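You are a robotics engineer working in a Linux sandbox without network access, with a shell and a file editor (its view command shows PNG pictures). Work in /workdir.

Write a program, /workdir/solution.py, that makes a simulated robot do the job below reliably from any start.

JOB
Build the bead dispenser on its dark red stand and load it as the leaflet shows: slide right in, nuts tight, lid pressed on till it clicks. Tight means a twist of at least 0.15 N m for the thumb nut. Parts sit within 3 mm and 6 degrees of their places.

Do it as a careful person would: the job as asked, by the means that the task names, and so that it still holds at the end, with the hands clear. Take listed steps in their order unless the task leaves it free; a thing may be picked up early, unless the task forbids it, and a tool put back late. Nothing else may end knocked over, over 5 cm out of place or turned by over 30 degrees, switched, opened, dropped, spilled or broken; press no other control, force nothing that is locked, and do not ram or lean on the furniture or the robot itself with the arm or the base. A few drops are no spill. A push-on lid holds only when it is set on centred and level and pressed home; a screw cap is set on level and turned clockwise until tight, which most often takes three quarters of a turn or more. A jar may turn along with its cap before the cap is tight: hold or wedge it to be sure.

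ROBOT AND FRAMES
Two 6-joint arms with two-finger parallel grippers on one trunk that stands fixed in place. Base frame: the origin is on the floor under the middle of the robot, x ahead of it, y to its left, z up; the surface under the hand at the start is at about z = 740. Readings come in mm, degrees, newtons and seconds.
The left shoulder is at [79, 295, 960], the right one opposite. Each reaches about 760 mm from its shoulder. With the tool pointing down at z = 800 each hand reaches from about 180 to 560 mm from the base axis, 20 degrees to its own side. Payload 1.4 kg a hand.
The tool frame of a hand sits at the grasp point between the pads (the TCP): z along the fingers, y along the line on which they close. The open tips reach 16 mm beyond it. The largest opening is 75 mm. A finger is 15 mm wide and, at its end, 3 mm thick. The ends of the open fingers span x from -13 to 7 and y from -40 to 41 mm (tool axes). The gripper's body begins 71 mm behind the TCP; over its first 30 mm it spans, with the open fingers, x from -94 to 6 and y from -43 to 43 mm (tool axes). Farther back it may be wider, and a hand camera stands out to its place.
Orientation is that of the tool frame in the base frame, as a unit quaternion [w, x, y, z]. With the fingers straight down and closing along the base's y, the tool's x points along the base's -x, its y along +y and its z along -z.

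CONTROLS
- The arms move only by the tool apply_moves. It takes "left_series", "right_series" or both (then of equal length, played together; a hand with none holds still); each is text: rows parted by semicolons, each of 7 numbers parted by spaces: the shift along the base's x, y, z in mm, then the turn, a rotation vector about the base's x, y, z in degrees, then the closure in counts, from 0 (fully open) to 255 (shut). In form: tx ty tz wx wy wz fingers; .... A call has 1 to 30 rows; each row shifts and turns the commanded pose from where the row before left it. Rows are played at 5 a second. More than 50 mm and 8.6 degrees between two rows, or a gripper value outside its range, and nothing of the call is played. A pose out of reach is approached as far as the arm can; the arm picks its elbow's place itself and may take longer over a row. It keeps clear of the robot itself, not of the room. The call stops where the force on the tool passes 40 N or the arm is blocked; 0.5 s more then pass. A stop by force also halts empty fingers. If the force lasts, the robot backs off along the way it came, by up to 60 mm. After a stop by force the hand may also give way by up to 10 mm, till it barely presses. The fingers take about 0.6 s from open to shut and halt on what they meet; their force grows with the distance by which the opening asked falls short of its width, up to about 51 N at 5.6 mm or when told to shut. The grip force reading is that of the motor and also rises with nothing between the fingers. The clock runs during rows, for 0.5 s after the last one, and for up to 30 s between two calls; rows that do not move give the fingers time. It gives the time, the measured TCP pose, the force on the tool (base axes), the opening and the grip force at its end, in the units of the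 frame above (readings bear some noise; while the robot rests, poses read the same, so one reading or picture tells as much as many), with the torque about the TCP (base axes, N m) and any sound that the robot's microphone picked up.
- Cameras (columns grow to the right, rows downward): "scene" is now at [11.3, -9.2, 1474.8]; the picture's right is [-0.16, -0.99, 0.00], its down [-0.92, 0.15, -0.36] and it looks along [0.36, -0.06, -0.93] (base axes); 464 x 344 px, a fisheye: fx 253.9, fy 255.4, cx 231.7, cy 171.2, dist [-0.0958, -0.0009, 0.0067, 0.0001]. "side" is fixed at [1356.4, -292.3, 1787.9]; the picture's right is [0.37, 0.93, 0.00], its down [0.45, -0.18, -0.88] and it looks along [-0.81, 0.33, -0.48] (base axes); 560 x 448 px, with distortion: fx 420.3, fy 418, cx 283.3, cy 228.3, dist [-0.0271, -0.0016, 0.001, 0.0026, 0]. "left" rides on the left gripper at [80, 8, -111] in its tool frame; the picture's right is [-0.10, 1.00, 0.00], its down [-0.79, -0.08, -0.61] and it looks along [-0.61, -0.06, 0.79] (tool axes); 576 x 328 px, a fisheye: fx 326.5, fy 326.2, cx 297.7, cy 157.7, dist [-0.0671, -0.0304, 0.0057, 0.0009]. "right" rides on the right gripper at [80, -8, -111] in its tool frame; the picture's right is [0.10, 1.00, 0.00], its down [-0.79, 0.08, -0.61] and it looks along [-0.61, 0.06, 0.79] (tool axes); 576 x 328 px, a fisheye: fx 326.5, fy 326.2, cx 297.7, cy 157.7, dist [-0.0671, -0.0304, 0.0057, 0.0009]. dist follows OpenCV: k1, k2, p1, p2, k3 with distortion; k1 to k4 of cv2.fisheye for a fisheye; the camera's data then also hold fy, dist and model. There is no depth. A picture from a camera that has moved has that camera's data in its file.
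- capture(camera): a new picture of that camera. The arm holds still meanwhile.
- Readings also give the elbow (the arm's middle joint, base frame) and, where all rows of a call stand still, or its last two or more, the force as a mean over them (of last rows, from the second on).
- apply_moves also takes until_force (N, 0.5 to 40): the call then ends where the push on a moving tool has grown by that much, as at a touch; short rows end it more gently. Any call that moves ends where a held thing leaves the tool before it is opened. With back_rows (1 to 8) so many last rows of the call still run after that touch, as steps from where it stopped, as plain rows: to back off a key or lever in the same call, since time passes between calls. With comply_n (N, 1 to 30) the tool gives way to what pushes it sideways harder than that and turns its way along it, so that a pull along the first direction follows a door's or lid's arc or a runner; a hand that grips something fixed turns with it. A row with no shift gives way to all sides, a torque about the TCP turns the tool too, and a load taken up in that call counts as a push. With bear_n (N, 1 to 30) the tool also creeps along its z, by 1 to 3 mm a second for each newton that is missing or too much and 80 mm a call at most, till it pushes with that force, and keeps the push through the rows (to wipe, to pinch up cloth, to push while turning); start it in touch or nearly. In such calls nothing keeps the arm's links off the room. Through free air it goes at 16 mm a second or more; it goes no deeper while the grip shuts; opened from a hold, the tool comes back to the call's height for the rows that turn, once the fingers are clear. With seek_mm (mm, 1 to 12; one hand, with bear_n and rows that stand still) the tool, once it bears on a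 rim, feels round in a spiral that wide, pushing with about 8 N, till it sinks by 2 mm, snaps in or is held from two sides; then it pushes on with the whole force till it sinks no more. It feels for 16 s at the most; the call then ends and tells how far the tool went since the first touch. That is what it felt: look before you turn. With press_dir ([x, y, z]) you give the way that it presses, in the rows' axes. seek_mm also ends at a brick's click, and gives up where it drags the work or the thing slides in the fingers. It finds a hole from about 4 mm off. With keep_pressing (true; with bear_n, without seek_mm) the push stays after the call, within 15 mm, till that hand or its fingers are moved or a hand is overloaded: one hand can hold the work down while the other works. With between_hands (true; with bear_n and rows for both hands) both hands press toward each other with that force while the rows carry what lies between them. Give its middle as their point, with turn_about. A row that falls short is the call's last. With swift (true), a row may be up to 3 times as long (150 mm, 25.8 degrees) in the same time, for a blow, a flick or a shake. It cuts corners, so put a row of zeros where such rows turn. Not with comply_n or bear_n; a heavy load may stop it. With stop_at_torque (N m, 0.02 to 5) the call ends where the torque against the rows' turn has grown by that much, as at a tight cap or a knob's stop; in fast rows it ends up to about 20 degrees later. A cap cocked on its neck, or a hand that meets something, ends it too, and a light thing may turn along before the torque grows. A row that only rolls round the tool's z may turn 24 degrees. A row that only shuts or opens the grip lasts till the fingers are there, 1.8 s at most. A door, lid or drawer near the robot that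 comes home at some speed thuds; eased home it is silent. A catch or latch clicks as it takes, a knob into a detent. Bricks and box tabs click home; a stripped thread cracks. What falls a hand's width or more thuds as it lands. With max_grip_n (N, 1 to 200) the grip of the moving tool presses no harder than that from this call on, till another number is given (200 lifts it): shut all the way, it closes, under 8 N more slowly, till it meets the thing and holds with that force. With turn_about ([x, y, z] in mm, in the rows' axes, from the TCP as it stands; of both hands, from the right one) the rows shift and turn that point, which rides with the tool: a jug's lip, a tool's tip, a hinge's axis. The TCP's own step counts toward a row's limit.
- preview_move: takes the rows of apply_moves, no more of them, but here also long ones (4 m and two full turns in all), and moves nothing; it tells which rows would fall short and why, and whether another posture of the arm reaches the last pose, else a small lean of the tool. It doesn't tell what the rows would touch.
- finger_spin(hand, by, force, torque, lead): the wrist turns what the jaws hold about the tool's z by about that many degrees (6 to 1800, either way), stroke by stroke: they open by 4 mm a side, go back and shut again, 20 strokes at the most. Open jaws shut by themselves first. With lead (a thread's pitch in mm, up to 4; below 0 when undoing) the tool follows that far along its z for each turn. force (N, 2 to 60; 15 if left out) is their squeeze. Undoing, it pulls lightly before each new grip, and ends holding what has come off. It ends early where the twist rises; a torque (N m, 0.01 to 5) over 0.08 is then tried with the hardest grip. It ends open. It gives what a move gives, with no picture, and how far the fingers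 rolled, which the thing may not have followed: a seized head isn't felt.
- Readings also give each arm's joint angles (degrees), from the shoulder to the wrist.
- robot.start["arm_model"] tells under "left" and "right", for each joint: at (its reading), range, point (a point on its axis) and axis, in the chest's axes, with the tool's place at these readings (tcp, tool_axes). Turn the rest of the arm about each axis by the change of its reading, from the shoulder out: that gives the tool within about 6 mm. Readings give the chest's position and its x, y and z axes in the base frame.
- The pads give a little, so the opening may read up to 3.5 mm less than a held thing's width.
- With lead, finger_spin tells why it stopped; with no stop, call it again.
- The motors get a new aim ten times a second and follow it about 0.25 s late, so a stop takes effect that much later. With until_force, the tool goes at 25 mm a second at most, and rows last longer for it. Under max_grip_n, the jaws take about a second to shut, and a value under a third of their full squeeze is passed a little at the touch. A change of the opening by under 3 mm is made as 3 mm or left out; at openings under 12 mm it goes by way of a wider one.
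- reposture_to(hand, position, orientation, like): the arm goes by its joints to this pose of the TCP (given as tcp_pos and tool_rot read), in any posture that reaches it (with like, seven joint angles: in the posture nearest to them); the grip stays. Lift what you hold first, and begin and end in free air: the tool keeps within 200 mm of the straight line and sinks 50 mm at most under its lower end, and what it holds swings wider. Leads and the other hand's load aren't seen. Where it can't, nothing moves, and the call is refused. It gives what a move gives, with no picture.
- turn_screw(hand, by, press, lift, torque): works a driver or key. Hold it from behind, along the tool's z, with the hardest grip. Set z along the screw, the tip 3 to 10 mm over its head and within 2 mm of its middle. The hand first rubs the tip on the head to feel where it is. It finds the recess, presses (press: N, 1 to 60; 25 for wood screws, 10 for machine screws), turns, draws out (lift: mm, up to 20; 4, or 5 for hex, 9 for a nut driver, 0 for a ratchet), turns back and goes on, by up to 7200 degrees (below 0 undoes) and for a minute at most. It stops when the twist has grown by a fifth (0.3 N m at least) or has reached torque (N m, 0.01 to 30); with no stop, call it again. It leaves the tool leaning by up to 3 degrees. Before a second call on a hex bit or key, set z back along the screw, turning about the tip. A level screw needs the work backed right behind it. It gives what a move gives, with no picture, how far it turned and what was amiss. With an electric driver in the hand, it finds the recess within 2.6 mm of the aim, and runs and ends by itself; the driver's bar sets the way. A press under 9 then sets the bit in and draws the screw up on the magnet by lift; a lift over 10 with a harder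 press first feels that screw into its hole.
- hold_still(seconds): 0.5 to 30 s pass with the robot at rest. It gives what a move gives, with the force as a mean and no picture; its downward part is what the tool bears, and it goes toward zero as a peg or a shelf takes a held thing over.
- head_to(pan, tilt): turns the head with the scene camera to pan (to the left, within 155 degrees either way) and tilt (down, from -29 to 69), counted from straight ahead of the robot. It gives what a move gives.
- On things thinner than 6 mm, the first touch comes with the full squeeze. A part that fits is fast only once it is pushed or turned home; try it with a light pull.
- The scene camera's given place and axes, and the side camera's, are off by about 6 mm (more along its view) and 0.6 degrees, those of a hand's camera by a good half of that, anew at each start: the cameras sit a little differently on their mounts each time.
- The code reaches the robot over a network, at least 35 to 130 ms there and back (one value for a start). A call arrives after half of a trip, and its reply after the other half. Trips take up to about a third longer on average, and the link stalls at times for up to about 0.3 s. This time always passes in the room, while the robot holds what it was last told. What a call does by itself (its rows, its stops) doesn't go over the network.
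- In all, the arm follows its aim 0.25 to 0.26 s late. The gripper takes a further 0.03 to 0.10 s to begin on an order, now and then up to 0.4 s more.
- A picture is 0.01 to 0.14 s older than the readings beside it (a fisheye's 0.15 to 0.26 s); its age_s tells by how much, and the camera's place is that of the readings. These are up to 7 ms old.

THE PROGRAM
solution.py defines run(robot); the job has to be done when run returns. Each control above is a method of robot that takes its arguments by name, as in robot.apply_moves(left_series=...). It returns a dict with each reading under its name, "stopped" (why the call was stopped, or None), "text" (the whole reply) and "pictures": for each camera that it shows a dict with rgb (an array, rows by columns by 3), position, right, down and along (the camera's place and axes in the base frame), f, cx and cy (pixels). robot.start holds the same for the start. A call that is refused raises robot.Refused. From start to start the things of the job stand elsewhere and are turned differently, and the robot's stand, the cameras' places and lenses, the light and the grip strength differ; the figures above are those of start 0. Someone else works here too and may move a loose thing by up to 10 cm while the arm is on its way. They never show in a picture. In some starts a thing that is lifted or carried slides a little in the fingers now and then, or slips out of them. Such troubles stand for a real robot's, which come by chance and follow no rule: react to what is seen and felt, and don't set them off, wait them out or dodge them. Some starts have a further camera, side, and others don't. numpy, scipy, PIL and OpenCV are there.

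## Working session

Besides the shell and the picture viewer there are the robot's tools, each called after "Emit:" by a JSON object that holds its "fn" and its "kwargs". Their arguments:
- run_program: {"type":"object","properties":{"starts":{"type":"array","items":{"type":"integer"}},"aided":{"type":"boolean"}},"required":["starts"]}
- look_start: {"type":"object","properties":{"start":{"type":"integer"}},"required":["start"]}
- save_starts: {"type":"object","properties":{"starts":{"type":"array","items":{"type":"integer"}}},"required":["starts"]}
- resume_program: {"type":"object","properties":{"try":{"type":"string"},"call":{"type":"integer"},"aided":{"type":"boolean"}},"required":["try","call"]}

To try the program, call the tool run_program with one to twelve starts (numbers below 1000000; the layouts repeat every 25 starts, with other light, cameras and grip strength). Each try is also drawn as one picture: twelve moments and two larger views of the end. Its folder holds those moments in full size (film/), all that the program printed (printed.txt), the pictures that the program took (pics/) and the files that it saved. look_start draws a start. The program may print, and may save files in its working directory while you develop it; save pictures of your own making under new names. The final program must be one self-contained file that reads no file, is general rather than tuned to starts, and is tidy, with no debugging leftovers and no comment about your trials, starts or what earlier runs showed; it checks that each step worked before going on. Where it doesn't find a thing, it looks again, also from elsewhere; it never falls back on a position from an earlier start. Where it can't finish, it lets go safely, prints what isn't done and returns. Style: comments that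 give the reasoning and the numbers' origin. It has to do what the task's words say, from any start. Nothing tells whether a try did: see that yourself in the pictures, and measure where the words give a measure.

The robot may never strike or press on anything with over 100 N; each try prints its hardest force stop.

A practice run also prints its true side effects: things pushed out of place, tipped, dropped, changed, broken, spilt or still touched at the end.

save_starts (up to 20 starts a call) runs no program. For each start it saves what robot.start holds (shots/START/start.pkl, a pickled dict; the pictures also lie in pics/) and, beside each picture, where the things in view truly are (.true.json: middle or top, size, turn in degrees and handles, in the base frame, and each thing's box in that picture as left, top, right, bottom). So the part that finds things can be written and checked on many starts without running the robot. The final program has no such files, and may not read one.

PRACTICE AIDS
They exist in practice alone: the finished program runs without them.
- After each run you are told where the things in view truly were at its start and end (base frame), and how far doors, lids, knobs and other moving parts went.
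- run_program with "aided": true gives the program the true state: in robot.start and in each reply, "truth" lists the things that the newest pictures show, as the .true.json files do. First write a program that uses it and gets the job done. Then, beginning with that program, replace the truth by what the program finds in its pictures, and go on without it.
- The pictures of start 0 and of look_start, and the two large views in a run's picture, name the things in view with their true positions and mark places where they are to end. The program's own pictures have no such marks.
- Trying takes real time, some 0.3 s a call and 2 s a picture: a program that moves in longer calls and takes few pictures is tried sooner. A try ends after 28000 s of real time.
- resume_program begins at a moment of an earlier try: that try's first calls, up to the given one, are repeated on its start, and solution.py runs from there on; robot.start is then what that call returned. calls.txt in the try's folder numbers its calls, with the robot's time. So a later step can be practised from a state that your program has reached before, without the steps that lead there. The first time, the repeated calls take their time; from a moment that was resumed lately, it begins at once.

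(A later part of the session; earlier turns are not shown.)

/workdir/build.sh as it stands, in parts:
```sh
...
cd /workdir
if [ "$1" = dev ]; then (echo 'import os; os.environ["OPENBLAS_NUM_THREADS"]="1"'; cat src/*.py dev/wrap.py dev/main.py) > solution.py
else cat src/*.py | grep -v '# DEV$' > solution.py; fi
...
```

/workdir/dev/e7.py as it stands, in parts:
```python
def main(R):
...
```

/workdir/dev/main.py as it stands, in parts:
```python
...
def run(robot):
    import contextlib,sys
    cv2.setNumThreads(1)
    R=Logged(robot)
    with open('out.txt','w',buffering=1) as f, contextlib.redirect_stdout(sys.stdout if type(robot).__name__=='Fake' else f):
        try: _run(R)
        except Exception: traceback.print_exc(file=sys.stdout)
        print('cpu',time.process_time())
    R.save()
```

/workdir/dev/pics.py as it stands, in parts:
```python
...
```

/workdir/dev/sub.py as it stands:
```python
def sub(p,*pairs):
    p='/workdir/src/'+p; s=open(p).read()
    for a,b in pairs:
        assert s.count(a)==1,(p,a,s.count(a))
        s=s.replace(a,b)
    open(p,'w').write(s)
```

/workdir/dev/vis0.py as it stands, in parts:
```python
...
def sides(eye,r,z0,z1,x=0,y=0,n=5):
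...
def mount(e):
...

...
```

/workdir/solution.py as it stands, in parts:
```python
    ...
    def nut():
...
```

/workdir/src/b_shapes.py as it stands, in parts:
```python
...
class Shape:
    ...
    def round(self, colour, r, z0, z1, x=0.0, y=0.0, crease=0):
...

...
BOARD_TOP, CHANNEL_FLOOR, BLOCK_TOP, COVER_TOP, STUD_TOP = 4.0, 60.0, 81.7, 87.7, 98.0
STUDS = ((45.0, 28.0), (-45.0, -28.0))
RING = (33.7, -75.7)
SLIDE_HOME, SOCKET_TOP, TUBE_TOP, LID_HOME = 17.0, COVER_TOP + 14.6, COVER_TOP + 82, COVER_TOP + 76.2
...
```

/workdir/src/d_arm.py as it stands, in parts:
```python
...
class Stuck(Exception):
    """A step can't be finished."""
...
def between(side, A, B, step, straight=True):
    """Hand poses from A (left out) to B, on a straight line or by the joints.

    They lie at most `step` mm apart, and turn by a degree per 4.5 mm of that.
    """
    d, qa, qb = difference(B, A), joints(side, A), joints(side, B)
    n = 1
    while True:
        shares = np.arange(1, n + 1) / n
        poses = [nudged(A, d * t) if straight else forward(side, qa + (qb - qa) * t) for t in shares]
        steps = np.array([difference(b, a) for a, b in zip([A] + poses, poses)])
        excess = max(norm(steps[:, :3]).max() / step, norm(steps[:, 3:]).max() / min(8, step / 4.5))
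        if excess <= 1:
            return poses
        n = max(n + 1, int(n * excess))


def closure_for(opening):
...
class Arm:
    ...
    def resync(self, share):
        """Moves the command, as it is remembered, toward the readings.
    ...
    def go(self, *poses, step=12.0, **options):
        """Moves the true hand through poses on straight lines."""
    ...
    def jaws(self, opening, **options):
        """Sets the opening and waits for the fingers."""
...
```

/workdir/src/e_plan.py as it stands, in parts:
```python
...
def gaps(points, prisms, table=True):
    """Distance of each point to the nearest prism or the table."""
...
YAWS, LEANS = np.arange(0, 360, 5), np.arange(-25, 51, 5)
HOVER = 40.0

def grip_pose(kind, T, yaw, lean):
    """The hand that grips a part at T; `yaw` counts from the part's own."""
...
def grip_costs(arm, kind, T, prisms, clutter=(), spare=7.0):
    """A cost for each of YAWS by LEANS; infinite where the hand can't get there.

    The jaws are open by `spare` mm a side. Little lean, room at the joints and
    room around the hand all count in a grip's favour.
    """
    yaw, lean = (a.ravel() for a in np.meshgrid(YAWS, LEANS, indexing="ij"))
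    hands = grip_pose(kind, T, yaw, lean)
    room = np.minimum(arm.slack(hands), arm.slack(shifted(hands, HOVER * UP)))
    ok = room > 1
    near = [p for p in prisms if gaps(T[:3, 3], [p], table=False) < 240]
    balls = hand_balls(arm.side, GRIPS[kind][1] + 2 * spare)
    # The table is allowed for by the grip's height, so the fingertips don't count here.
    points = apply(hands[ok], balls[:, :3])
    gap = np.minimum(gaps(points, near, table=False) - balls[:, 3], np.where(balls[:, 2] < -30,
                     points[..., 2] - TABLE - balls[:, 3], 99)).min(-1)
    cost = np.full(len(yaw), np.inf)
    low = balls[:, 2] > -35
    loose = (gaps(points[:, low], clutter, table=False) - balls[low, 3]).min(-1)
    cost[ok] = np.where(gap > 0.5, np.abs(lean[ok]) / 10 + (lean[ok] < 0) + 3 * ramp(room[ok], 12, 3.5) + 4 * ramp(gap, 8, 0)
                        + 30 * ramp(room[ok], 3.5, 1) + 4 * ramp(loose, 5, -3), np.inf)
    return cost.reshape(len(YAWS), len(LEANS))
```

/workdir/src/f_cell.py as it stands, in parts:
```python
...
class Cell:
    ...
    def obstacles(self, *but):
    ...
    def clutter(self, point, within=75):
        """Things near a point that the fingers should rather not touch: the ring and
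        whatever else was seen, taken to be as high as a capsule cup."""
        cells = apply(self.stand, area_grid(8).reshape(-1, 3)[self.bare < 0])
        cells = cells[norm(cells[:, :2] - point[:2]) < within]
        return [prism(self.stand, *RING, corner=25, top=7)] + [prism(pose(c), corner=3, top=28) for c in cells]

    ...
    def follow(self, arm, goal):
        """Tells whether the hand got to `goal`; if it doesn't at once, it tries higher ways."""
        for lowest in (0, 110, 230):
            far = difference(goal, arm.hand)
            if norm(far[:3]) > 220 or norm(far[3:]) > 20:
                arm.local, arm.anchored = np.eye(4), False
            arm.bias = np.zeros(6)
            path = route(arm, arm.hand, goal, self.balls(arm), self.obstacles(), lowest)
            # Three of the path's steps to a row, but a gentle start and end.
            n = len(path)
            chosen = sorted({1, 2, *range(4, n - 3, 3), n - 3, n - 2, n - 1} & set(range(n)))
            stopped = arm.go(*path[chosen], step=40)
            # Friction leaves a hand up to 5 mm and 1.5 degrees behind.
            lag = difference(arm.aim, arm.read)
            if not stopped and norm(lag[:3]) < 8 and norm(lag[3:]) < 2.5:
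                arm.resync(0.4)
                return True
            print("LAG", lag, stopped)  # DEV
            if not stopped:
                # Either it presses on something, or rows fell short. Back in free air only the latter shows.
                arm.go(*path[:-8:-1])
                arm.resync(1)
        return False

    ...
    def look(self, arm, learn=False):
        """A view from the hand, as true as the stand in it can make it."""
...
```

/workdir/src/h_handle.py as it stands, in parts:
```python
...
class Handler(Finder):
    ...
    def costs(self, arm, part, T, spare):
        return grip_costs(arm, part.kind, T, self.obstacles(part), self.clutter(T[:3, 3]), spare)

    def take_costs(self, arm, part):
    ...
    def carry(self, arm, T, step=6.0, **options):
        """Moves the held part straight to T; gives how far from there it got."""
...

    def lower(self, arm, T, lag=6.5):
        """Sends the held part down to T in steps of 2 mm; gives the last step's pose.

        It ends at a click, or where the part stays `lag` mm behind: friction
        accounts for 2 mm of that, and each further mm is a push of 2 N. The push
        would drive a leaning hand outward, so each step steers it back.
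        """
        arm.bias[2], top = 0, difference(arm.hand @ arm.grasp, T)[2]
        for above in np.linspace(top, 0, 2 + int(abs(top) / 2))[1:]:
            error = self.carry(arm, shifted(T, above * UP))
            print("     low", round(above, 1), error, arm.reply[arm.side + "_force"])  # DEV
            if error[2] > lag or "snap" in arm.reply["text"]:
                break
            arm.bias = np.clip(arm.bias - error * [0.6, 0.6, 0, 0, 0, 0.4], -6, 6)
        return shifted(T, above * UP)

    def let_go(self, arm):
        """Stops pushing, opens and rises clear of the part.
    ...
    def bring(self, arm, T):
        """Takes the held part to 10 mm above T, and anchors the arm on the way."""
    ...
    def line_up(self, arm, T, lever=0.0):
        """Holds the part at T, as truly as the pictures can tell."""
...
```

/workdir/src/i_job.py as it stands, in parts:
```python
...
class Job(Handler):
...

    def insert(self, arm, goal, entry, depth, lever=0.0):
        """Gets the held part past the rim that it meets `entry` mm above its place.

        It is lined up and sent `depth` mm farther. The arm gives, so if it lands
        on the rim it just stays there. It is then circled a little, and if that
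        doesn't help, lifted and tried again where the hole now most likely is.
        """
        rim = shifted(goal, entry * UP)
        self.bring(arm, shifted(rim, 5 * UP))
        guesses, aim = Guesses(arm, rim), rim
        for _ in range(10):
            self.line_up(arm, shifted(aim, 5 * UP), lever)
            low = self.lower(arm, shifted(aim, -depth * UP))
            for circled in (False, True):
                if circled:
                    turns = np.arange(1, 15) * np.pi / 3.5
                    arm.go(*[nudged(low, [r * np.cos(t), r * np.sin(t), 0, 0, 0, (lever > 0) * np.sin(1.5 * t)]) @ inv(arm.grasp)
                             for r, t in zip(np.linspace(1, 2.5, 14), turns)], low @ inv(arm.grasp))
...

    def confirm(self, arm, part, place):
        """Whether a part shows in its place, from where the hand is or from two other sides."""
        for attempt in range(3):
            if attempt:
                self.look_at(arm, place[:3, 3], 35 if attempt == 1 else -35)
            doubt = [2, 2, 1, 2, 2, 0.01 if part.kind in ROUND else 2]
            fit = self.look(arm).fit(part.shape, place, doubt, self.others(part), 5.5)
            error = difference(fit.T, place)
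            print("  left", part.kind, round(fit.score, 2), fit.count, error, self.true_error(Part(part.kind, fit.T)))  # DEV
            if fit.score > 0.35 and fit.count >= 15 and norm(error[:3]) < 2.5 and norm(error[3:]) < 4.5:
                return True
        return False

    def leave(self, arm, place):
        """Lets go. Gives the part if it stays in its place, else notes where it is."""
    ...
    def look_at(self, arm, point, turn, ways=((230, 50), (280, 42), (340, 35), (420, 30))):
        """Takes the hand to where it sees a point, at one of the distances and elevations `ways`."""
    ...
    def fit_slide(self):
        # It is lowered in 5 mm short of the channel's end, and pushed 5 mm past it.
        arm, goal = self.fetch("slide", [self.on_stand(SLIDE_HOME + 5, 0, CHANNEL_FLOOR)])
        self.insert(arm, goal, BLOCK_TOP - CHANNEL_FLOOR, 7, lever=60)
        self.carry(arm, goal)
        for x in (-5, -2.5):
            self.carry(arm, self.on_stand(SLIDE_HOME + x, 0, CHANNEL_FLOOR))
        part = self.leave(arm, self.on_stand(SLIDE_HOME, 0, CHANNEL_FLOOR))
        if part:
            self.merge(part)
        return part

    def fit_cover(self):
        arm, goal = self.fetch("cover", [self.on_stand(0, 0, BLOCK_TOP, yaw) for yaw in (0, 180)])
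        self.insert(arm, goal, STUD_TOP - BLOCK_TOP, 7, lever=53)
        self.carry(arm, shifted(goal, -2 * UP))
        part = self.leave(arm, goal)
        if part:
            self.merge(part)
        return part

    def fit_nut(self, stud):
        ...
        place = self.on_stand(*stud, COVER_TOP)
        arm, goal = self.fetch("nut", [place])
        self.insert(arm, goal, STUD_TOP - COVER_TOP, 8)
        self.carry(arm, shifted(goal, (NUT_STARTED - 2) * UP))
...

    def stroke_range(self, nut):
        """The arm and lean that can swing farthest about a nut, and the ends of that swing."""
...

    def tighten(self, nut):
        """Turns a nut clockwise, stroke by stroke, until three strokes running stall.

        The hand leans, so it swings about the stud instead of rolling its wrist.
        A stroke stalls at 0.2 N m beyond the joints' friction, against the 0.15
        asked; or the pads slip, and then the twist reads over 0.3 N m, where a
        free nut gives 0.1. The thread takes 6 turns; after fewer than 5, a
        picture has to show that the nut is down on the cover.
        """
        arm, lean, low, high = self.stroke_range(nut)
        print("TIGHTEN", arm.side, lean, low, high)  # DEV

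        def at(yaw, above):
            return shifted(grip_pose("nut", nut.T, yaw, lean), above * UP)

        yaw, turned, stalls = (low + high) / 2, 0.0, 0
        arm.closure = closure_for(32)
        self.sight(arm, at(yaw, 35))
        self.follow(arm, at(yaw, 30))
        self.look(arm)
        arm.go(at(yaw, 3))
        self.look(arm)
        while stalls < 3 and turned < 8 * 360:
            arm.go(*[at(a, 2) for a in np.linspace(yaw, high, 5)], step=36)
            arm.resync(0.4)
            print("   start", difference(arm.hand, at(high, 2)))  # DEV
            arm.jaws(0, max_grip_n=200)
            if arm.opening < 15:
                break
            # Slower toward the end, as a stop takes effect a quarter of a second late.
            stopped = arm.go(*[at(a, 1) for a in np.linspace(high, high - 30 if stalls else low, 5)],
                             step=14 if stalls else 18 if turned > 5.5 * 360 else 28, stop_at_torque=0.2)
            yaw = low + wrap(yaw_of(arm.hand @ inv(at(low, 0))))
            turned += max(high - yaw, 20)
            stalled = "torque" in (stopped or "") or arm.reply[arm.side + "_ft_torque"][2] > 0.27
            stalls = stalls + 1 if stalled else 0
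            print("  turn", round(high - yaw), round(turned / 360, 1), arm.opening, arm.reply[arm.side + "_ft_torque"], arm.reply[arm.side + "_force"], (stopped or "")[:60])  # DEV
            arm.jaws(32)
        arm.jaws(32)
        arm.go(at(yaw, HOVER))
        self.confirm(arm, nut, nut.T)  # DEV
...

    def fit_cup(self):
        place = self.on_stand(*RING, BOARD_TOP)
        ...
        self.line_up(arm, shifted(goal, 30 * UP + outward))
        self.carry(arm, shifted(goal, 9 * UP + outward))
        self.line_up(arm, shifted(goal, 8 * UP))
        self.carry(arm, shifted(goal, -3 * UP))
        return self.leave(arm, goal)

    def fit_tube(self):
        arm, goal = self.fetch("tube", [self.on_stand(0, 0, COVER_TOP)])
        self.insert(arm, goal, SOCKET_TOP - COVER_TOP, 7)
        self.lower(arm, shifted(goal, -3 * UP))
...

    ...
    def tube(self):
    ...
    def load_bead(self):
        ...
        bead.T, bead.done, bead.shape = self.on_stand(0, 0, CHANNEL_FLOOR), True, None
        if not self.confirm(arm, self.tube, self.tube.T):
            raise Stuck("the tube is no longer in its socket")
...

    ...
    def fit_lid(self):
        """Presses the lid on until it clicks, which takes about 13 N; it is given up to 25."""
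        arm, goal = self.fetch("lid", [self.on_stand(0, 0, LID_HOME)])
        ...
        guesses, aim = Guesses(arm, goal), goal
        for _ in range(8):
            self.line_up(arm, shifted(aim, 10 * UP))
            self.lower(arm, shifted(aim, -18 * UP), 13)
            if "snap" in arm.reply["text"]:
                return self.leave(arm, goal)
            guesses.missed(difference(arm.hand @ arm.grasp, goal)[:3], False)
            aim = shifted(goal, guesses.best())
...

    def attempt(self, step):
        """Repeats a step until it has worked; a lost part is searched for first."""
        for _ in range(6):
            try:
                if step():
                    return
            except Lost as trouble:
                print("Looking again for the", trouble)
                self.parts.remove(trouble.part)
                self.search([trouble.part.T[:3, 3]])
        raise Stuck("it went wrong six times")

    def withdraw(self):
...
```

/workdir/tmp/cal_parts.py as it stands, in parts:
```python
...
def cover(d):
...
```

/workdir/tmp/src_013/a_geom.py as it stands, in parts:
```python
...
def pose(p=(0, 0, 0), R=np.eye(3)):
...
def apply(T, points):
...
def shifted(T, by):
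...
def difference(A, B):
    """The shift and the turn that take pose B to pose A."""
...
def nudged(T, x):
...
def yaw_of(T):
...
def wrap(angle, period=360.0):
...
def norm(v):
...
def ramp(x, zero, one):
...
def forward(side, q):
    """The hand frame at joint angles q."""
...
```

Emit:
{"fn": "resume_program", "kwargs": {"try": "016_start42", "call": 295, "aided": true}}

```text
start 42: the program ran to its end; ended at 817 s after 145 calls; force stops 0; side effects: dispenser nut is still touched; picture: runs/017_start42/film.png
truly, at the start (base frame, mm): dispenser slide middle [443.0, -5.0, 759.0], turned -41.0 degrees; dispenser cover middle [622.0, -198.0, 750.0], turned -134.0 degrees; dispenser tube middle [312.0, -568.0, 781.0], turned -179.0 degrees; catch cup middle [429.0, -471.0, 749.0], turned 89.0 degrees; gumball bead middle [291.0, -412.0, 762.0], turned 145.0 degrees; gumball bead middle [224.0, -370.0, 750.0], turned 89.0 degrees; gumball bead middle [149.0, -507.0, 750.0], turned -72.0 degrees; thumb nut middle [406.0, -145.0, 747.0], turned -140.0 degrees; thumb nut middle [555.0, -362.0, 747.0], turned 136.0 degrees; dispenser lid middle [264.0, -503.0, 746.0], turned -145.0 degrees; bead rest middle [226.0, -445.0, 747.0], turned -135.0 degrees; dispenser leaflet middle [494.0, -642.0, 873.0], turned -139.0 degrees; capsule cup middle [145.0, -675.0, 754.0], turned -135.0 degrees; capsule cup middle [62.0, -695.0, 754.0], turned -135.0 degrees
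truly, at the end (base frame, mm): dispenser slide middle [401.0, -383.0, 819.0], turned -135.0 degrees; dispenser cover middle [414.0, -372.0, 832.0], turned -135.0 degrees; dispenser tube middle [312.0, -568.0, 781.0], turned -179.0 degrees; catch cup middle [429.0, -471.0, 749.0], turned 89.0 degrees; gumball bead middle [291.0, -412.0, 762.0], turned 145.0 degrees; gumball bead middle [224.0, -370.0, 750.0], turned 89.0 degrees; gumball bead middle [149.0, -507.0, 750.0], turned -72.0 degrees; thumb nut middle [402.0, -423.0, 834.0], turned -168.0 degrees; thumb nut middle [426.0, -320.0, 834.0], turned 68.0 degrees; dispenser lid middle [264.0, -503.0, 746.0], turned -145.0 degrees; bead rest middle [226.0, -445.0, 747.0], turned -135.0 degrees; finished sample tray middle [738.0, -399.0, 782.0], turned 45.0 degrees; dispenser leaflet middle [494.0, -642.0, 873.0], turned -139.0 degrees

378 72.0 20.7 55.1 [0.22, -0.35, 0.06] [3.6, -0.6, -0.2] [428.1, -323.5, 842.9]  [(835.0, -158.0)]
379 83.3 20.7 55.1 [0.14, 0.03, 0.06] [5.6, -0.7, -0.2] [428.3, -324.4, 842.8]  [(835.0, -170.0)]
383 69.4 20.0 54.9 [0.05, -0.01, 0.63] [5.7, 0.1, 0.3] [427.5, -324.0, 843.5]  [(834.0, 85.0)]
384 79.8 20.0 55.5 [0.17, -0.24, 0.63] [3.7, -2.4, 0.2] [427.9, -324.1, 843.2]  [(834.0, 77.0)]
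388 71.8 20.7 55.2 [0.07, -0.21, 0.19] [1.2, -1.1, 0.1] [428.1, -323.9, 844.0]  [(834.0, 71.0)]
389 81.8 19.6 54.8 [0.14, -0.27, 0.34] [-4.3, -0.8, -0.4] [427.9, -325.8, 844.0]  [(834.0, 71.0)]
shut -24.9 21.1 55.0 [0.03, -0.05, -0.04] [-3.3, -1.2, 0.5] [425.5, -318.5, 847.5]  [(834.0, 71.0)]
step -2 -24.8 21.1 55.2 [0.06, -0.16, 0.21] [-3.6, 0.1, -0.4] [425.6, -318.8, 847.4]  [(834.0, 71.0)]
step -2 -24.1 21.1 54.8 [0.12, -0.06, 0.41] [-5.0, -0.7, 0.1] [425.5, -319.9, 847.3]  [(834.0, 70.0)]
step -2 -22.4 21.1 55.4 [0.12, -0.15, 0.43] [-6.0, -0.4, 0.5] [425.6, -320.2, 847.2]  [(834.0, 70.0)]
step -2 -20.2 21.1 55.4 [-0.23, -0.02, 0.4] [-1.6, 1.6, 0.2] [425.9, -320.3, 847.1]  [(834.0, 70.0)]
step -2 -18.7 21.1 54.6 [-0.21, 0.05, 0.41] [-0.2, 1.5, 0.4] [425.6, -320.3, 847.1]  [(834.0, 70.0)]
step -2 -16.2 21.1 55.1 [-0.15, -0.17, 0.31] [-6.1, 1.1, 0.9] [425.7, -320.2, 847.1]  [(834.0, 70.0)]
step -2 -14.4 21.1 55.0 [-0.11, -0.19, 0.33] [-4.2, -0.3, 0.1] [425.9, -320.0, 847.2]  [(834.0, 70.0)]
step -2 -12.0 20.7 55.0 [0.02, -0.13, 0.22] [-6.4, 0.3, -0.5] [426.0, -319.9, 847.1]  [(834.0, 70.0)]
step -2 -10.5 20.7 54.4 [-0.08, -0.14, 0.17] [3.4, 0.1, 0.4] [426.0, -319.9, 847.4]  [(834.0, 70.0)]
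step -2 -8.1 20.7 54.7 [-0.13, -0.11, 0.17] [-0.6, 0.1, 0.2] [426.2, -319.8, 847.2]  [(834.0, 70.0)]
step 0 -8.0 20.7 54.7 [0.01, -0.01, 0.09] [-1.1, 0.3, -0.3] [426.2, -319.7, 847.2]  [(834.0, 70.0)]
step 0 -7.9 20.7 55.1 [-0.09, 0.02, 0.09] [-0.5, -1.3, -0.8] [426.2, -319.7, 847.2]  [(834.0, 70.0)]
step -6 -2.4 20.0 55.1 [-0.02, 0.08, 0.03] [4.8, -0.6, 0.5] [427.3, -319.9, 846.8]  [(834.0, 70.0)]
step -6 1.0 19.6 54.7 [-0.04, -0.06, 0.38] [-5.1, 1.2, 0.4] [427.6, -320.4, 846.6]  [(834.0, 70.0)]
step -6 4.4 20.0 55.0 [-0.2, -0.03, 0.68] [-1.8, 1.1, 1.0] [428.1, -320.9, 846.7]  [(834.0, 69.0)]
step -6 10.0 20.4 55.0 [-0.08, -0.16, 0.69] [-1.0, 1.0, -0.2] [429.1, -321.1, 846.3]  [(834.0, 69.0)]
step -6 15.8 20.7 54.7 [0.16, -0.18, 0.52] [4.8, -1.2, 0.1] [430.2, -321.4, 846.1]  [(834.0, 68.0)]
step 0 16.0 20.7 54.7 [0.07, -0.04, 0.5] [4.5, -2.2, 0.1] [430.2, -321.3, 846.1]  [(834.0, 68.0)]
```

```bash
cd /workdir; cp tmp/sol_016.py solution.py; awk '/STEP catch/{f=1} /STEP tube/{f=0} f' runs/016_start3/out.txt | cut -c1-150; python3 dev/pics.py runs/016_start3 | tr ' ' '\n' | awk -F'[lrs]' '$1>635 && $1<730' | tr '\n' ' '; cat dev/truth.py dev/zoom.py
```

```text
STEP catch cup 1262.6
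ASIDE [354.12  25.69 740.  ]
TAKE bead left 19.4 40 90 [491.3    1.73 743.92]
  refit 0.84 0.84 20 [-1.49  5.35  1.55 -0.01 -0.    0.  ]
  refit 0.4 0.4 19 [ 1.71 -0.53 -1.47  0.    0.   -0.  ]
  refit 0.8 0.8 15 [ 1.3  -0.46 -1.08  0.    0.   -0.  ]
  closed 18.6 [-1.2   2.5   2.12]
   held 0.52 21 [ 0.04 -0.3   0.2  -0.   -0.   -0.  ] anchor 0.92 111
   held 0.6 20 [ 0.12  0.15 -0.65  0.   -0.   -0.  ] anchor 1.0 11
TAKE cup left 2.4 0 140 [301.91 -73.33 741.07]
  refit 0.85 0.83 84 [-2.57  0.78  1.96 -0.06  0.03  0.  ]
  refit 0.84 0.79 84 [-0.16 -0.13  0.04 -0.06  0.07 -0.  ]
  refit 0.82 0.77 84 [ 0.27  0.    0.37 -0.03  0.11 -0.  ]
  closed 42.8 [ 0.36  0.05 -1.36]
   held 0.78 58 [ 0.16 -0.06  0.12 -0.5   0.45  0.  ] anchor 0.0 0
   held 0.78 58 [ 0.02 -0.13 -0.   -0.29 -0.1  -0.  ] anchor 0.96 96
   held 0.8 47 [ 0.04 -0.01 -0.03 -0.13 -0.06  0.  ] anchor 0.8 97
   held 0.78 39 [-0.03  0.09 -0.    0.17  0.05 -0.  ] anchor 0.78 95
  line [ 1.14 -0.15 -1.27  0.28  0.2   0.  ] TRUE [-0.6 -0.3  1. ] tilt 1
   held 0.79 39 [-0.01  0.01  0.01 -0.05 -0.09  0.  ] anchor 0.76 96
  line [ 0.7  -0.65 -0.96  0.02  0.13 -0.26] TRUE [-0.2 -0.8  1.3] tilt 1
   held 0.72 17 [-0.01  0.01 -0.   -0.    0.04  0.  ] anchor 0.62 90
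  line [ 1.45 -1.58 -1.72  0.19  0.21  0.06] TRUE [-0.2 -0.2  0.6] tilt 1
   held 0.72 20 [ 0.02 -0.05 -0.   -0.03  0.01  0.  ] anchor 0.68 88
  line [ 0.66 -0.97 -0.75 -0.19  0.29 -0.13] TRUE [ 0.1 -1.   0.5] tilt 1
   held 0.78 18 [-0.05  0.08  0.01  0.03 -0.    0.  ] anchor 0.72 91
  line [ 1.64 -0.45 -0.41 -0.15  0.05 -0.08] TRUE [ 0.6 -1.  -0.1] tilt 1
  left cup 0.73 42 [ 0.47 -0.89  0.51 -0.73 -0.82  0.  ] TRUE [-0.  -1.3 -2.2] tilt 7
637l 639l 641l 644l 646l 652l 654l 657l 660l 662l 664l 668l 674l 681l 686l 690l 695l 697l 699l 702l 707l 709l 711l 713l 720l 726l """truth.py RUN name lo hi : true places of a thing in the logged replies, with openings."""
import sys,pickle
L=[e for e in pickle.load(open(sys.argv[1]+'/log.pkl','rb')) if e[0]!='note']
for i in range(int(sys.argv[3]),min(int(sys.argv[4])+1,len(L))):
    r=L[i][2]
    if isinstance(r,tuple): continue
    t=[(t['centre'],t['tilt']) for t in r.get('truth',[]) if sys.argv[2] in t['name']]
    print(i,L[i][0][:5],r.get('left_opening'),r.get('right_opening'),r.get('left_grip_force'),r.get('right_grip_force'),t)
"""zoom.py RUN scale cols calls x0,x1,y0,y1 : overlay crops (rotated picture coordinates)."""
import sys; sys.path.insert(0,'/workdir/dev')
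from replay import *
calls=[int(c) for c in sys.argv[4].split(',')]
m,rec,f=replay(sys.argv[1],upto=max(calls)+1); s=float(sys.argv[2]); x0,x1,y0,y1=[int(int(v)*s) for v in sys.argv[5].split(',')]
grid([overlay(m,rec[c],c,s)[y0:y1,x0:x1] for c in calls],int(sys.argv[3]))
```

```bash
cd /workdir; python3 dev/truth.py runs/016_start3 "catch cup" 700 728 | grep -v '\[\]'; python3 dev/pics.py runs/016_start3 1.1 2 697,709,720,726
```

```text
700 apply 52.6 23.7 0.0 0.1 [([481.0, -5.0, 756.0], 7)]
701 apply 52.6 23.7 0.1 0.0 [([481.0, -5.0, 756.0], 7)]
702 captu None None None None [([481.0, -5.0, 756.0], 7)]
703 apply 52.6 23.7 0.0 0.1 [([481.0, -5.0, 756.0], 7)]
704 apply 52.6 23.7 0.1 0.1 [([481.0, -5.0, 756.0], 7)]
705 apply 37.8 23.7 54.5 0.0 [([481.0, -5.0, 756.0], 7)]
706 apply 37.8 23.7 53.5 0.1 [([481.0, -5.0, 756.0], 7)]
707 captu None None None None [([481.0, -5.0, 756.0], 7)]
708 apply 37.8 23.7 54.1 0.0 [([481.0, -5.0, 756.0], 7)]
709 captu None None None None [([481.0, -5.0, 756.0], 7)]
710 apply 37.8 23.7 53.7 0.1 [([481.0, -5.0, 756.0], 7)]
711 captu None None None None [([481.0, -5.0, 756.0], 7)]
712 apply 37.8 23.7 54.7 0.2 [([481.0, -5.0, 756.0], 7)]
713 captu None None None None [([481.0, -5.0, 756.0], 7)]
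714 apply 37.8 23.7 53.7 0.1 [([481.0, -5.0, 756.0], 7)]
715 apply 37.8 23.7 54.0 0.1 [([481.0, -5.0, 756.0], 7)]
716 apply 37.8 23.7 54.0 0.0 [([481.0, -5.0, 756.0], 7)]
717 apply 37.8 23.7 53.8 0.3 [([481.0, -5.0, 756.0], 7)]
718 apply 37.8 23.7 53.4 0.0 [([481.0, -5.0, 756.0], 7)]
719 apply 37.8 23.7 53.8 0.1 [([481.0, -5.0, 756.0], 7)]
720 captu None None None None [([481.0, -5.0, 756.0], 7)]
721 apply 37.8 23.7 53.4 0.1 [([481.0, -5.0, 756.0], 7)]
722 apply 37.8 23.7 53.8 0.1 [([481.0, -5.0, 756.0], 7)]
723 apply 37.8 23.7 54.3 0.1 [([481.0, -5.0, 756.0], 7)]
724 apply 37.8 23.7 54.0 0.1 [([481.0, -5.0, 756.0], 7)]
725 apply 37.8 23.7 54.2 0.1 [([481.0, -5.0, 756.0], 7)]
726 captu None None None None [([481.0, -5.0, 756.0], 7)]
727 apply 37.8 23.7 53.8 0.0 [([481.0, -5.0, 756.0], 7)]
728 apply 37.8 23.7 54.0 0.1 [([481.0, -5.0, 756.0], 7)]
```

View /workdir/tmp/m.png

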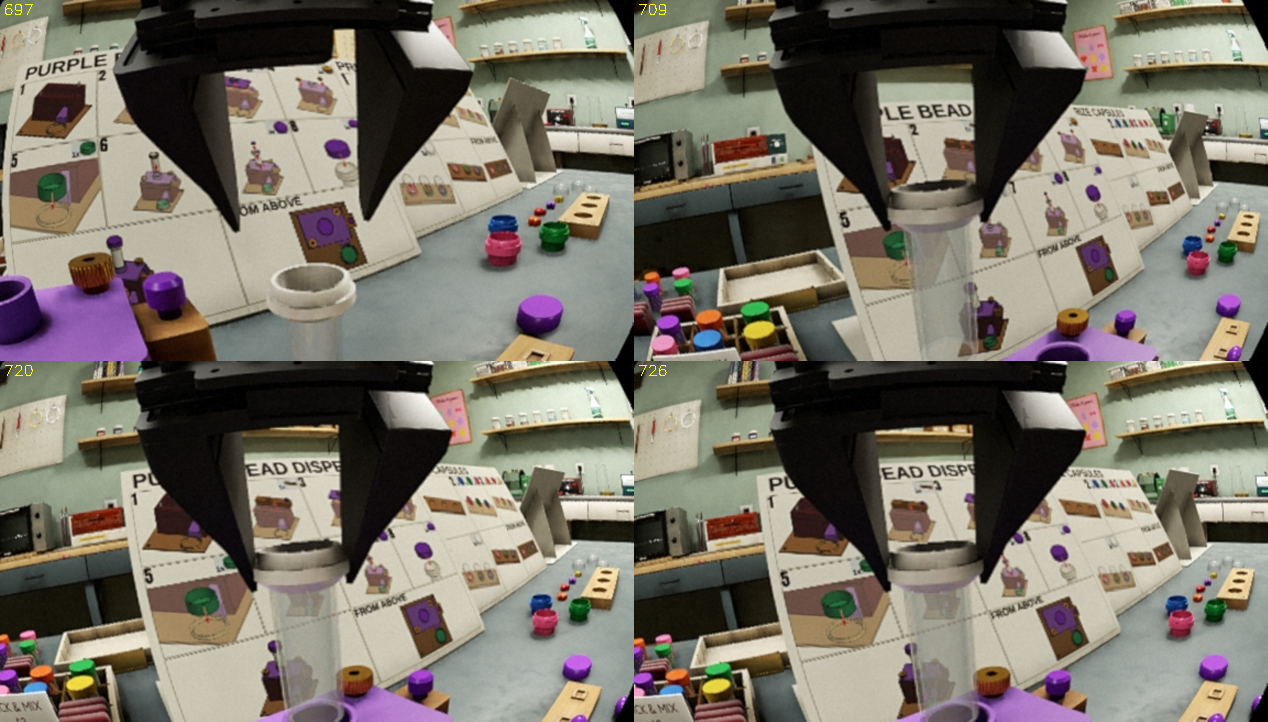

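```bash
cd /workdir; python3 dev/truth.py runs/016_start3 "catch cup" 674 699 | grep -v '\[\]' | cut -c1-90; python3 dev/pics.py runs/016_start3 1.1 2 668,674,690,695
```

```text
674 captu None None None None [([480.0, -5.0, 781.0], 1)]
675 apply 42.7 23.7 26.4 0.1 [([480.0, -5.0, 767.0], 1)]
676 apply 42.7 23.7 25.8 0.0 [([479.0, -5.0, 765.0], 1)]
677 apply 42.7 23.7 26.9 0.1 [([481.0, -6.0, 764.0], 0)]
678 apply 42.7 23.7 27.1 0.0 [([481.0, -6.0, 763.0], 0)]
679 apply 42.7 23.7 26.0 0.1 [([483.0, -7.0, 761.0], 1)]
680 apply 42.7 23.7 26.2 0.0 [([481.0, -6.0, 759.0], 1)]
681 captu None None None None [([481.0, -6.0, 759.0], 1)]
682 apply 42.7 23.7 26.3 0.1 [([479.0, -4.0, 758.0], 1)]
683 apply 42.7 23.7 26.6 0.1 [([480.0, -4.0, 759.0], 1)]
684 apply 42.7 23.7 26.7 0.1 [([480.0, -4.0, 760.0], 1)]
685 apply 42.7 23.7 26.5 0.0 [([481.0, -5.0, 760.0], 1)]
686 captu None None None None [([481.0, -5.0, 760.0], 1)]
687 apply 42.7 23.7 26.2 0.0 [([483.0, -6.0, 763.0], 0)]
688 apply 42.7 23.7 26.9 0.0 [([481.0, -4.0, 760.0], 1)]
689 apply 42.7 23.7 26.3 0.1 [([482.0, -4.0, 761.0], 1)]
690 captu None None None None [([482.0, -4.0, 761.0], 1)]
691 apply 42.7 23.7 26.3 0.0 [([483.0, -5.0, 758.0], 0)]
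692 apply 42.7 23.7 26.6 0.0 [([483.0, -5.0, 758.0], 0)]
693 apply 52.6 23.7 0.0 0.0 [([481.0, -5.0, 756.0], 7)]
694 apply 52.6 23.7 0.0 0.2 [([481.0, -5.0, 756.0], 7)]
695 captu None None None None [([481.0, -5.0, 756.0], 7)]
696 apply 52.6 23.7 0.0 0.2 [([481.0, -5.0, 756.0], 7)]
697 captu None None None None [([481.0, -5.0, 756.0], 7)]
698 apply 52.6 23.7 0.2 0.0 [([481.0, -5.0, 756.0], 7)]
699 captu None None None None [([481.0, -5.0, 756.0], 7)]
```

View /workdir/tmp/m.png

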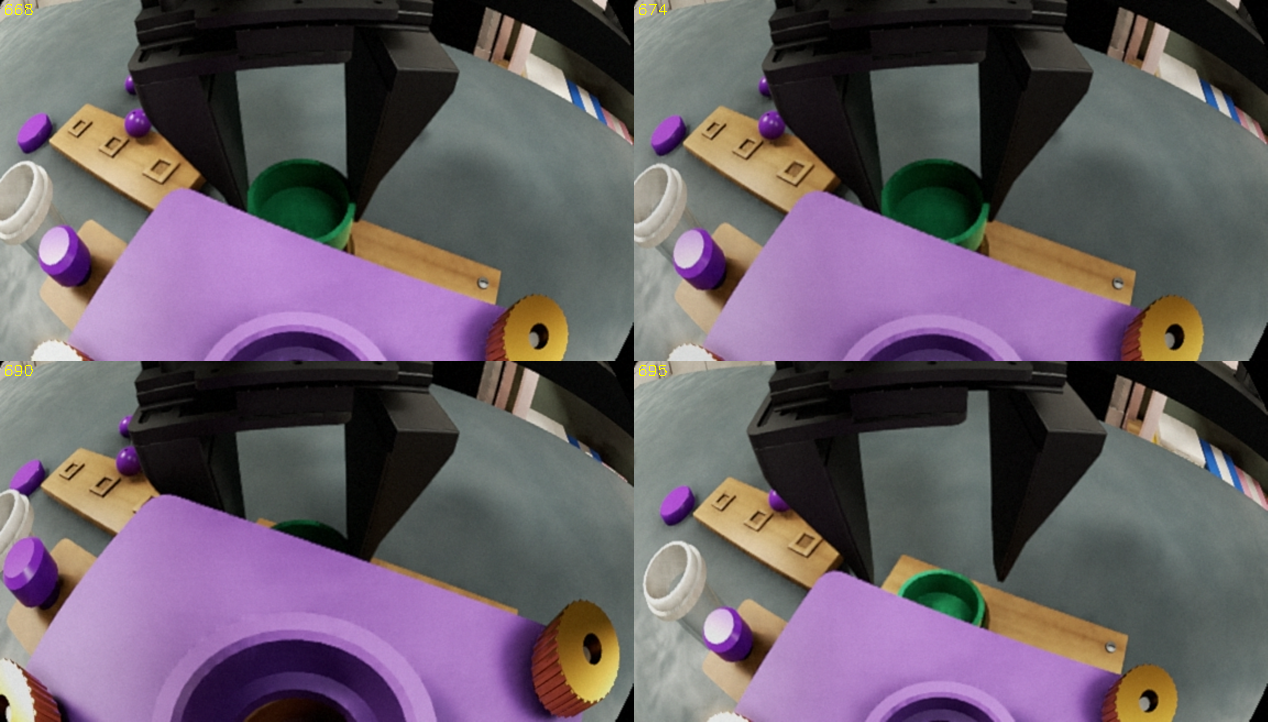

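```bash
cd /workdir/dev; cat > /tmp/e2.py <<'E'
import sys; sys.path.insert(0,'/workdir/dev')
from sub import sub
sub('d_arm.py',
('''    n = 1
    while True:
        shares = np.arange(1, n + 1) / n
        poses = [nudged(A, d * t) if straight else forward(side, qa + (qb - qa) * t) for t in shares]
        steps = np.array([difference(b, a) for a, b in zip([A] + poses, poses)])
        excess = max(norm(steps[:, :3]).max() / step, norm(steps[:, 3:]).max() / min(8, step / 4.5))
        if excess <= 1:
            return poses
        n = max(n + 1, int(n * excess))
''','''    n = 1
    for _ in range(6):
        poses = [nudged(A, d * t) if straight else forward(side, qa + (qb - qa) * t) for t in np.linspace(0, 1, n + 1)]
        steps = np.array([difference(b, a) for a, b in zip(poses, poses[1:])])
        excess = max(norm(steps[:, :3]).max() / step, norm(steps[:, 3:]).max() / min(8, step / 4.5))
        if excess <= 1:
            break
        n = int(np.ceil(n * excess))
    return poses[1:]
'''))
sub('f_cell.py',
('''            # Friction leaves a hand up to 5 mm and 1.5 degrees behind.''','''            # Friction and sag leave a hand up to 5 mm and 4 degrees behind.'''),
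('''norm(lag[3:]) < 2.5:''','''norm(lag[3:]) < 4.5:'''))
sub('h_handle.py',
('''        return grip_costs(arm, part.kind, T, self.obstacles(part), self.clutter(T[:3, 3]), spare)
''','''        """The costs of the grips on a part at T; the camera should see it past all else."""
        prisms = self.obstacles(part)
        hands = grip_pose(part.kind, T, *np.meshgrid(YAWS, LEANS, indexing="ij"))
        sight = apply(hands, np.outer(np.linspace(0.3, 0.7, 5), arm.mount[:3, 3]))
        hidden = ramp(gaps(sight, prisms, table=False).min(-1), 15, 0)
        return grip_costs(arm, part.kind, T, prisms, self.clutter(T[:3, 3]), spare) + 6 * hidden
'''),
('''    def lower(self, arm, T, lag=6.5):
        """Sends the held part down to T in steps of 2 mm; gives the last step's pose.

        It ends at a click, or where the part stays `lag` mm behind: friction
        accounts for 2 mm of that, and each further mm is a push of 2 N. The push
        would drive a leaning hand outward, so each step steers it back.
        """''','''    def lower(self, arm, T, lag=6.5):
        """Sends the held part down to T in steps of 2 mm; gives the last step's pose.

        It ends at a click, at a push of 24 N, or where the part stays `lag` mm
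        behind: friction accounts for 2 mm of that, and each further mm is a push
        of 0.7 N with the arm stretched out and of 2 N with it bent. The push would
        drive a leaning hand outward and tip it, so each step steers it back.
        """'''),
('''            if error[2] > lag or "snap" in arm.reply["text"]:
                break
            arm.bias = np.clip(arm.bias - error * [0.6, 0.6, 0, 0, 0, 0.4], -6, 6)
''','''            if error[2] > lag or "snap" in arm.reply["text"] or arm.reply[arm.side + "_force"][2] > 24:
                break
            arm.bias = np.clip(arm.bias - error * [0.6, 0.6, 0, 0.4, 0.4, 0.4], -lag, lag)
'''),
)
sub('i_job.py',
('''    def insert(self, arm, goal, entry, depth, lever=0.0):
        """Gets the held part past the rim that it meets `entry` mm above its place.
''','''    def insert(self, arm, goal, entry, depth, lever=0.0):
        """Gets the held part, which hovers there, past the rim `entry` mm above its place.
'''),
('''        self.bring(arm, shifted(rim, 5 * UP))
        guesses''','''        guesses'''),
('''        self.insert(arm, goal, BLOCK_TOP - CHANNEL_FLOOR, 7, lever=60)''','''        self.bring(arm, shifted(goal, 27 * UP))
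        self.insert(arm, goal, BLOCK_TOP - CHANNEL_FLOOR, 7, lever=60)'''),
('''        self.insert(arm, goal, STUD_TOP - BLOCK_TOP, 7, lever=53)''','''        self.bring(arm, shifted(goal, 21 * UP))
        self.insert(arm, goal, STUD_TOP - BLOCK_TOP, 7, lever=53)'''),
('''        self.insert(arm, goal, STUD_TOP - COVER_TOP, 8)''','''        self.bring(arm, shifted(goal, 15 * UP))
        self.insert(arm, goal, STUD_TOP - COVER_TOP, 8)'''),
('''        self.insert(arm, goal, SOCKET_TOP - COVER_TOP, 7)''','''        self.bring(arm, shifted(goal, 20 * UP))
        self.insert(arm, goal, SOCKET_TOP - COVER_TOP, 7)'''),
('''        self.carry(arm, shifted(goal, 9 * UP + outward))
        self.line_up(arm, shifted(goal, 8 * UP))
        self.carry(arm, shifted(goal, -3 * UP))
''','''        self.carry(arm, shifted(goal, 12 * UP + outward))
        self.insert(arm, goal, RING_TOP - BOARD_TOP, 8)
'''),
('''    def confirm(self, arm, part, place):
        """Whether a part shows in its place, from where the hand is or from two other sides."""
        for attempt in range(3):
            if attempt:
                self.look_at(arm, place[:3, 3], 35 if attempt == 1 else -35)
''','''    def confirm(self, arm, part, place, within=2.5):
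        """Whether a part shows in its place, from where the hand is or from other sides."""
        for turn in (None, 35, -35, 0):
            if turn is not None:
                self.look_at(arm, place[:3, 3], turn)
'''),
('''norm(error[:3]) < 2.5 and''','''norm(error[:3]) < within and'''),
('''        if not self.confirm(arm, self.tube, self.tube.T):''','''        if not self.confirm(arm, self.tube, self.tube.T, 4):'''),
('''        """Presses the lid on until it clicks, which takes about 13 N; it is given up to 25."""''',
 '''        """Presses the lid on until it clicks, which takes about 13 N."""'''),
('''        for _ in range(8):
            self.line_up(arm, shifted(aim, 10 * UP))
            self.lower(arm, shifted(aim, -18 * UP), 13)
            if "snap" in arm.reply["text"]:
                return self.leave(arm, goal)
''','''        for _ in range(5):
            self.line_up(arm, shifted(aim, 10 * UP))
            self.lower(arm, shifted(aim, -36 * UP), 32)
            if "snap" in arm.reply["text"]:
                lid = arm.held
                self.let_go(arm)
                if not self.confirm(arm, lid, goal, 4):
                    raise Stuck("the lid clicked, but doesn't show on the tube")
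                return lid
'''),
)
s=open('/workdir/src/i_job.py').read()
a=s.index('    def tighten(self, nut):'); b=s.index('    def fit_cup(self):')
s=s[:a]+'''    def tighten(self, nut):
        """Turns a nut clockwise, stroke by stroke, until it resists with over 0.2 N m.

        The hand leans, so it swings about the stud instead of rolling its wrist.
        A free nut reads only the joints' friction, about 0.07 N m. On a seated
        one the pads slip over the knurl, and the twist swings between next to
        nothing and 0.4 to 0.7 N m. So near the end of the thread, which takes 6
        turns, it is read every 6 degrees, and three high readings mean tight.
        """
        arm, lean, low, high = self.stroke_range(nut)
        print("TIGHTEN", arm.side, lean, low, high)  # DEV

        def at(yaw, above):
            return shifted(grip_pose("nut", nut.T, yaw, lean), above * UP)

        def twist_felt():
            return arm.reply[arm.side + "_ft_torque"][2]

        yaw, turns, free, hard, wary = (low + high) / 2, 0.0, [0.1], 0, True
        arm.closure = closure_for(32)
        self.sight(arm, at(yaw, 35))
        self.follow(arm, at(yaw, 30))
        self.look(arm)
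        arm.go(at(yaw, 3))
        self.look(arm)
        while hard < 3 and turns < 10:
            arm.go(*[at(a, 2) for a in np.linspace(yaw, high, 5)], step=36)
            arm.resync(0.4)
            arm.jaws(0, max_grip_n=200)
            if arm.opening < 15:
                break
            hard, limit = 0, np.median(free) + 0.21
            if wary or turns > 5.7:
                for yaw in np.arange(high - 6, low - 1, -6):
                    arm.go(at(yaw, 1), step=15)
                    hard += twist_felt() > limit
                    print("     tq", yaw, twist_felt(), arm.opening)  # DEV
                    if hard == 3 or arm.opening < 15:
                        break
                wary = hard > 0
            else:
                stopped = arm.go(*[at(a, 1) for a in np.linspace(high, low, 5)], step=28, stop_at_torque=0.3)
                yaw = low + wrap(yaw_of(arm.hand @ inv(at(low, 0))))
                wary = bool(stopped) or twist_felt() > limit - 0.08
                free += [twist_felt()] * (not wary)
            turns += max(high - yaw, 20) / 360
            print("  turn", round(high - yaw), round(turns, 1), hard, arm.opening, arm.reply[arm.side + "_ft_torque"], arm.reply[arm.side + "_force"], (arm.reply["stopped"] or "")[:60])  # DEV
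            arm.jaws(32)
        arm.jaws(32)
        arm.go(at(yaw, HOVER))
        # Should it resist early, a picture has to show that it is down on the cover.
        return hard == 3 and (turns > 5.5 or self.confirm(arm, nut, nut.T))

'''+s[b:]
open('/workdir/src/i_job.py','w').write(s)
sub('b_shapes.py',('''RING = (33.7, -75.7)''','''RING, RING_TOP = (33.7, -75.7), 9.0'''))
sub('f_cell.py',('''corner=25, top=7)''','''corner=25, top=RING_TOP)'''))
E
python3 /tmp/e2.py; cd ..; python3 - <<'E'
s=open('dev/main.py').read()
if 'RLIMIT' not in s:
    s=s.replace("    cv2.setNumThreads(1)\n","    cv2.setNumThreads(1)\n    if type(robot).__name__!='Fake':\n        import resource; resource.setrlimit(resource.RLIMIT_DATA,(1500<<20,1500<<20))\n")
    open('dev/main.py','w').write(s)
E
./build.sh dev; python3 tmp/plans.py runs/016_start3 runs/016_start42
```

```text
2093 solution.py
runs/016_start3Traceback (most recent call last):
  File "/workdir/tmp/plans.py", line 16, in <module>
    a,b=J.plan(p,g),J.plan_aside(p,g)
        ~~~~~~^^^^^
  File "<string>", line 1423, in plan
  File "<string>", line 1413, in take_costs
  File "<string>", line 1406, in costs
  File "<string>", line 920, in grip_pose
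  File "<string>", line 157, in hand_at
  File "<string>", line 35, in rot
  File "scipy/spatial/transform/_rotation.pyx", line 1280, in scipy.spatial.transform._rotation.Rotation.from_rotvec
ValueError: Expected `rot_vec` to have shape (3,) or (N, 3), got (72, 16, 3)
```

```bash
cd /workdir/dev; cat > /tmp/e3.py <<'E'
import sys; sys.path.insert(0,'/workdir/dev')
from sub import sub
sub('h_handle.py',
('''        hands = grip_pose(part.kind, T, *np.meshgrid(YAWS, LEANS, indexing="ij"))
        sight = apply(hands, np.outer(np.linspace(0.3, 0.7, 5), arm.mount[:3, 3]))
        hidden = ramp(gaps(sight, prisms, table=False).min(-1), 15, 0)
''','''        sight = apply(grip_pose(part.kind, T, *ALL_GRIPS), np.outer(np.linspace(0.3, 0.7, 5), arm.mount[:3, 3]))
        hidden = ramp(gaps(sight, prisms, table=False).min(-1), 15, 0).reshape(len(YAWS), len(LEANS))
'''))
sub('e_plan.py',
('''HOVER = 40.0''','''ALL_GRIPS = np.array(list(itertools.product(YAWS, LEANS))).T
HOVER = 40.0'''),
('''    yaw, lean = (a.ravel() for a in np.meshgrid(YAWS, LEANS, indexing="ij"))
''','''    yaw, lean = ALL_GRIPS
'''))
E
python3 /tmp/e3.py; cd ..; ./build.sh dev; python3 tmp/plans.py runs/016_start3 runs/016_start42 runs/016_start27
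```

```text
2093 solution.py
runs/016_start3
   slide [397. 284. 741.] 11.8 left 45 5 | aside 7.5 ('left', array([329.,  97.]))
   cover [621. 185. 739.] 6.1 left 30 240 | aside 11.4 ('left', array([373., 161.]))
   nut [522. 222. 739.] 8.0 left 40 60 | aside 8.0 ('left', array([314.,  43.]))
   nut [413.  60. 740.] 8.0 left 40 60 | aside 8.0 ('left', array([354.,  26.]))
   cup [302. -73. 741.] 6.6 right -15 190 | aside 6.6 ('left', array([354.,   2.]))
   tube [ 549. -103.  740.] 9.1 left 45 50 | aside 12.3 ('right', array([354.,   2.]))
   bead [ 401. -193.  740.] 5.0 right 0 0 | aside 7.8 ('right', array([354.,   2.]))
   bead [ 446. -137.  751.] 7.1 right 0 5 | aside 9.9 ('right', array([354.,   2.]))
   bead [491.   2. 744.] 12.6 left 40 85 | aside 20.1 ('left', array([354.,   2.]))
   lid [ 477. -270.  741.] 9.9 right 45 125 | aside 7.5 ('right', array([354.,   2.]))
runs/016_start42
   slide [436.   0. 742.] 0.0 right 0 185 | aside 0.0 ('right', array([432., -59.]))
   cover [ 616. -195.  740.] 6.1 right 30 125 | aside 6.2 ('right', array([404., -10.]))
   nut [ 550. -360.  740.] 0.7 right 0 215 | aside 0.7 ('right', array([404., -10.]))
   nut [ 394. -144.  740.] 0.0 right 0 55 | aside 0.0 ('right', array([404., -10.]))
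   cup [ 425. -468.  740.] 8.5 right -15 25 | aside 8.8 ('right', array([404., -10.]))
   tube [ 308. -567.  739.] 0.0 right 0 20 | aside 0.0 ('right', array([404., -10.]))
   bead [ 281. -413.  750.] 2.0 right 0 100 | aside 2.0 ('right', array([404., -10.]))
   bead [ 214. -370.  740.] 6.3 right -25 190 | aside 9.8 ('right', array([404., -10.]))
   bead [ 144. -506.  740.] 4.2 right -25 5 | aside 6.7 ('right', array([404., -10.]))
   lid [ 254. -503.  740.] 0.0 right 0 20 | aside 0.0 ('right', array([404., -10.]))
runs/016_start27
   slide [451. 217. 738.] inf None 0 0 | aside 8.6 ('left', array([425.,  70.]))
   cover [651. 276. 741.] 9.4 left 45 60 | aside 15.3 ('left', array([382.,  34.]))
   nut [501. 166. 739.] 9.0 right 45 140 | aside 9.0 ('left', array([382.,  34.]))
   nut [691. 103. 739.] 14.5 left 50 85 | aside 18.8 ('left', array([382.,  34.]))
   cup [ 584. -347.  740.] 8.1 right 30 95 | aside 9.3 ('right', array([382.,  34.]))
   tube [ 534. -204.  740.] 10.0 right 45 115 | aside 10.0 ('right', array([382.,  34.]))
   bead [429. -55. 751.] 6.5 right 0 175 | aside 12.2 ('right', array([382.,  26.]))
   bead [ 392. -127.  740.] 5.2 right 0 105 | aside 10.8 ('right', array([382.,  26.]))
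   bead [ 483. -277.  740.] 5.1 right 0 0 | aside 10.7 ('right', array([382.,  26.]))
   lid [ 642. -159.  740.] 10.4 right 45 115 | aside 17.4 ('right', array([382.,  26.]))
```

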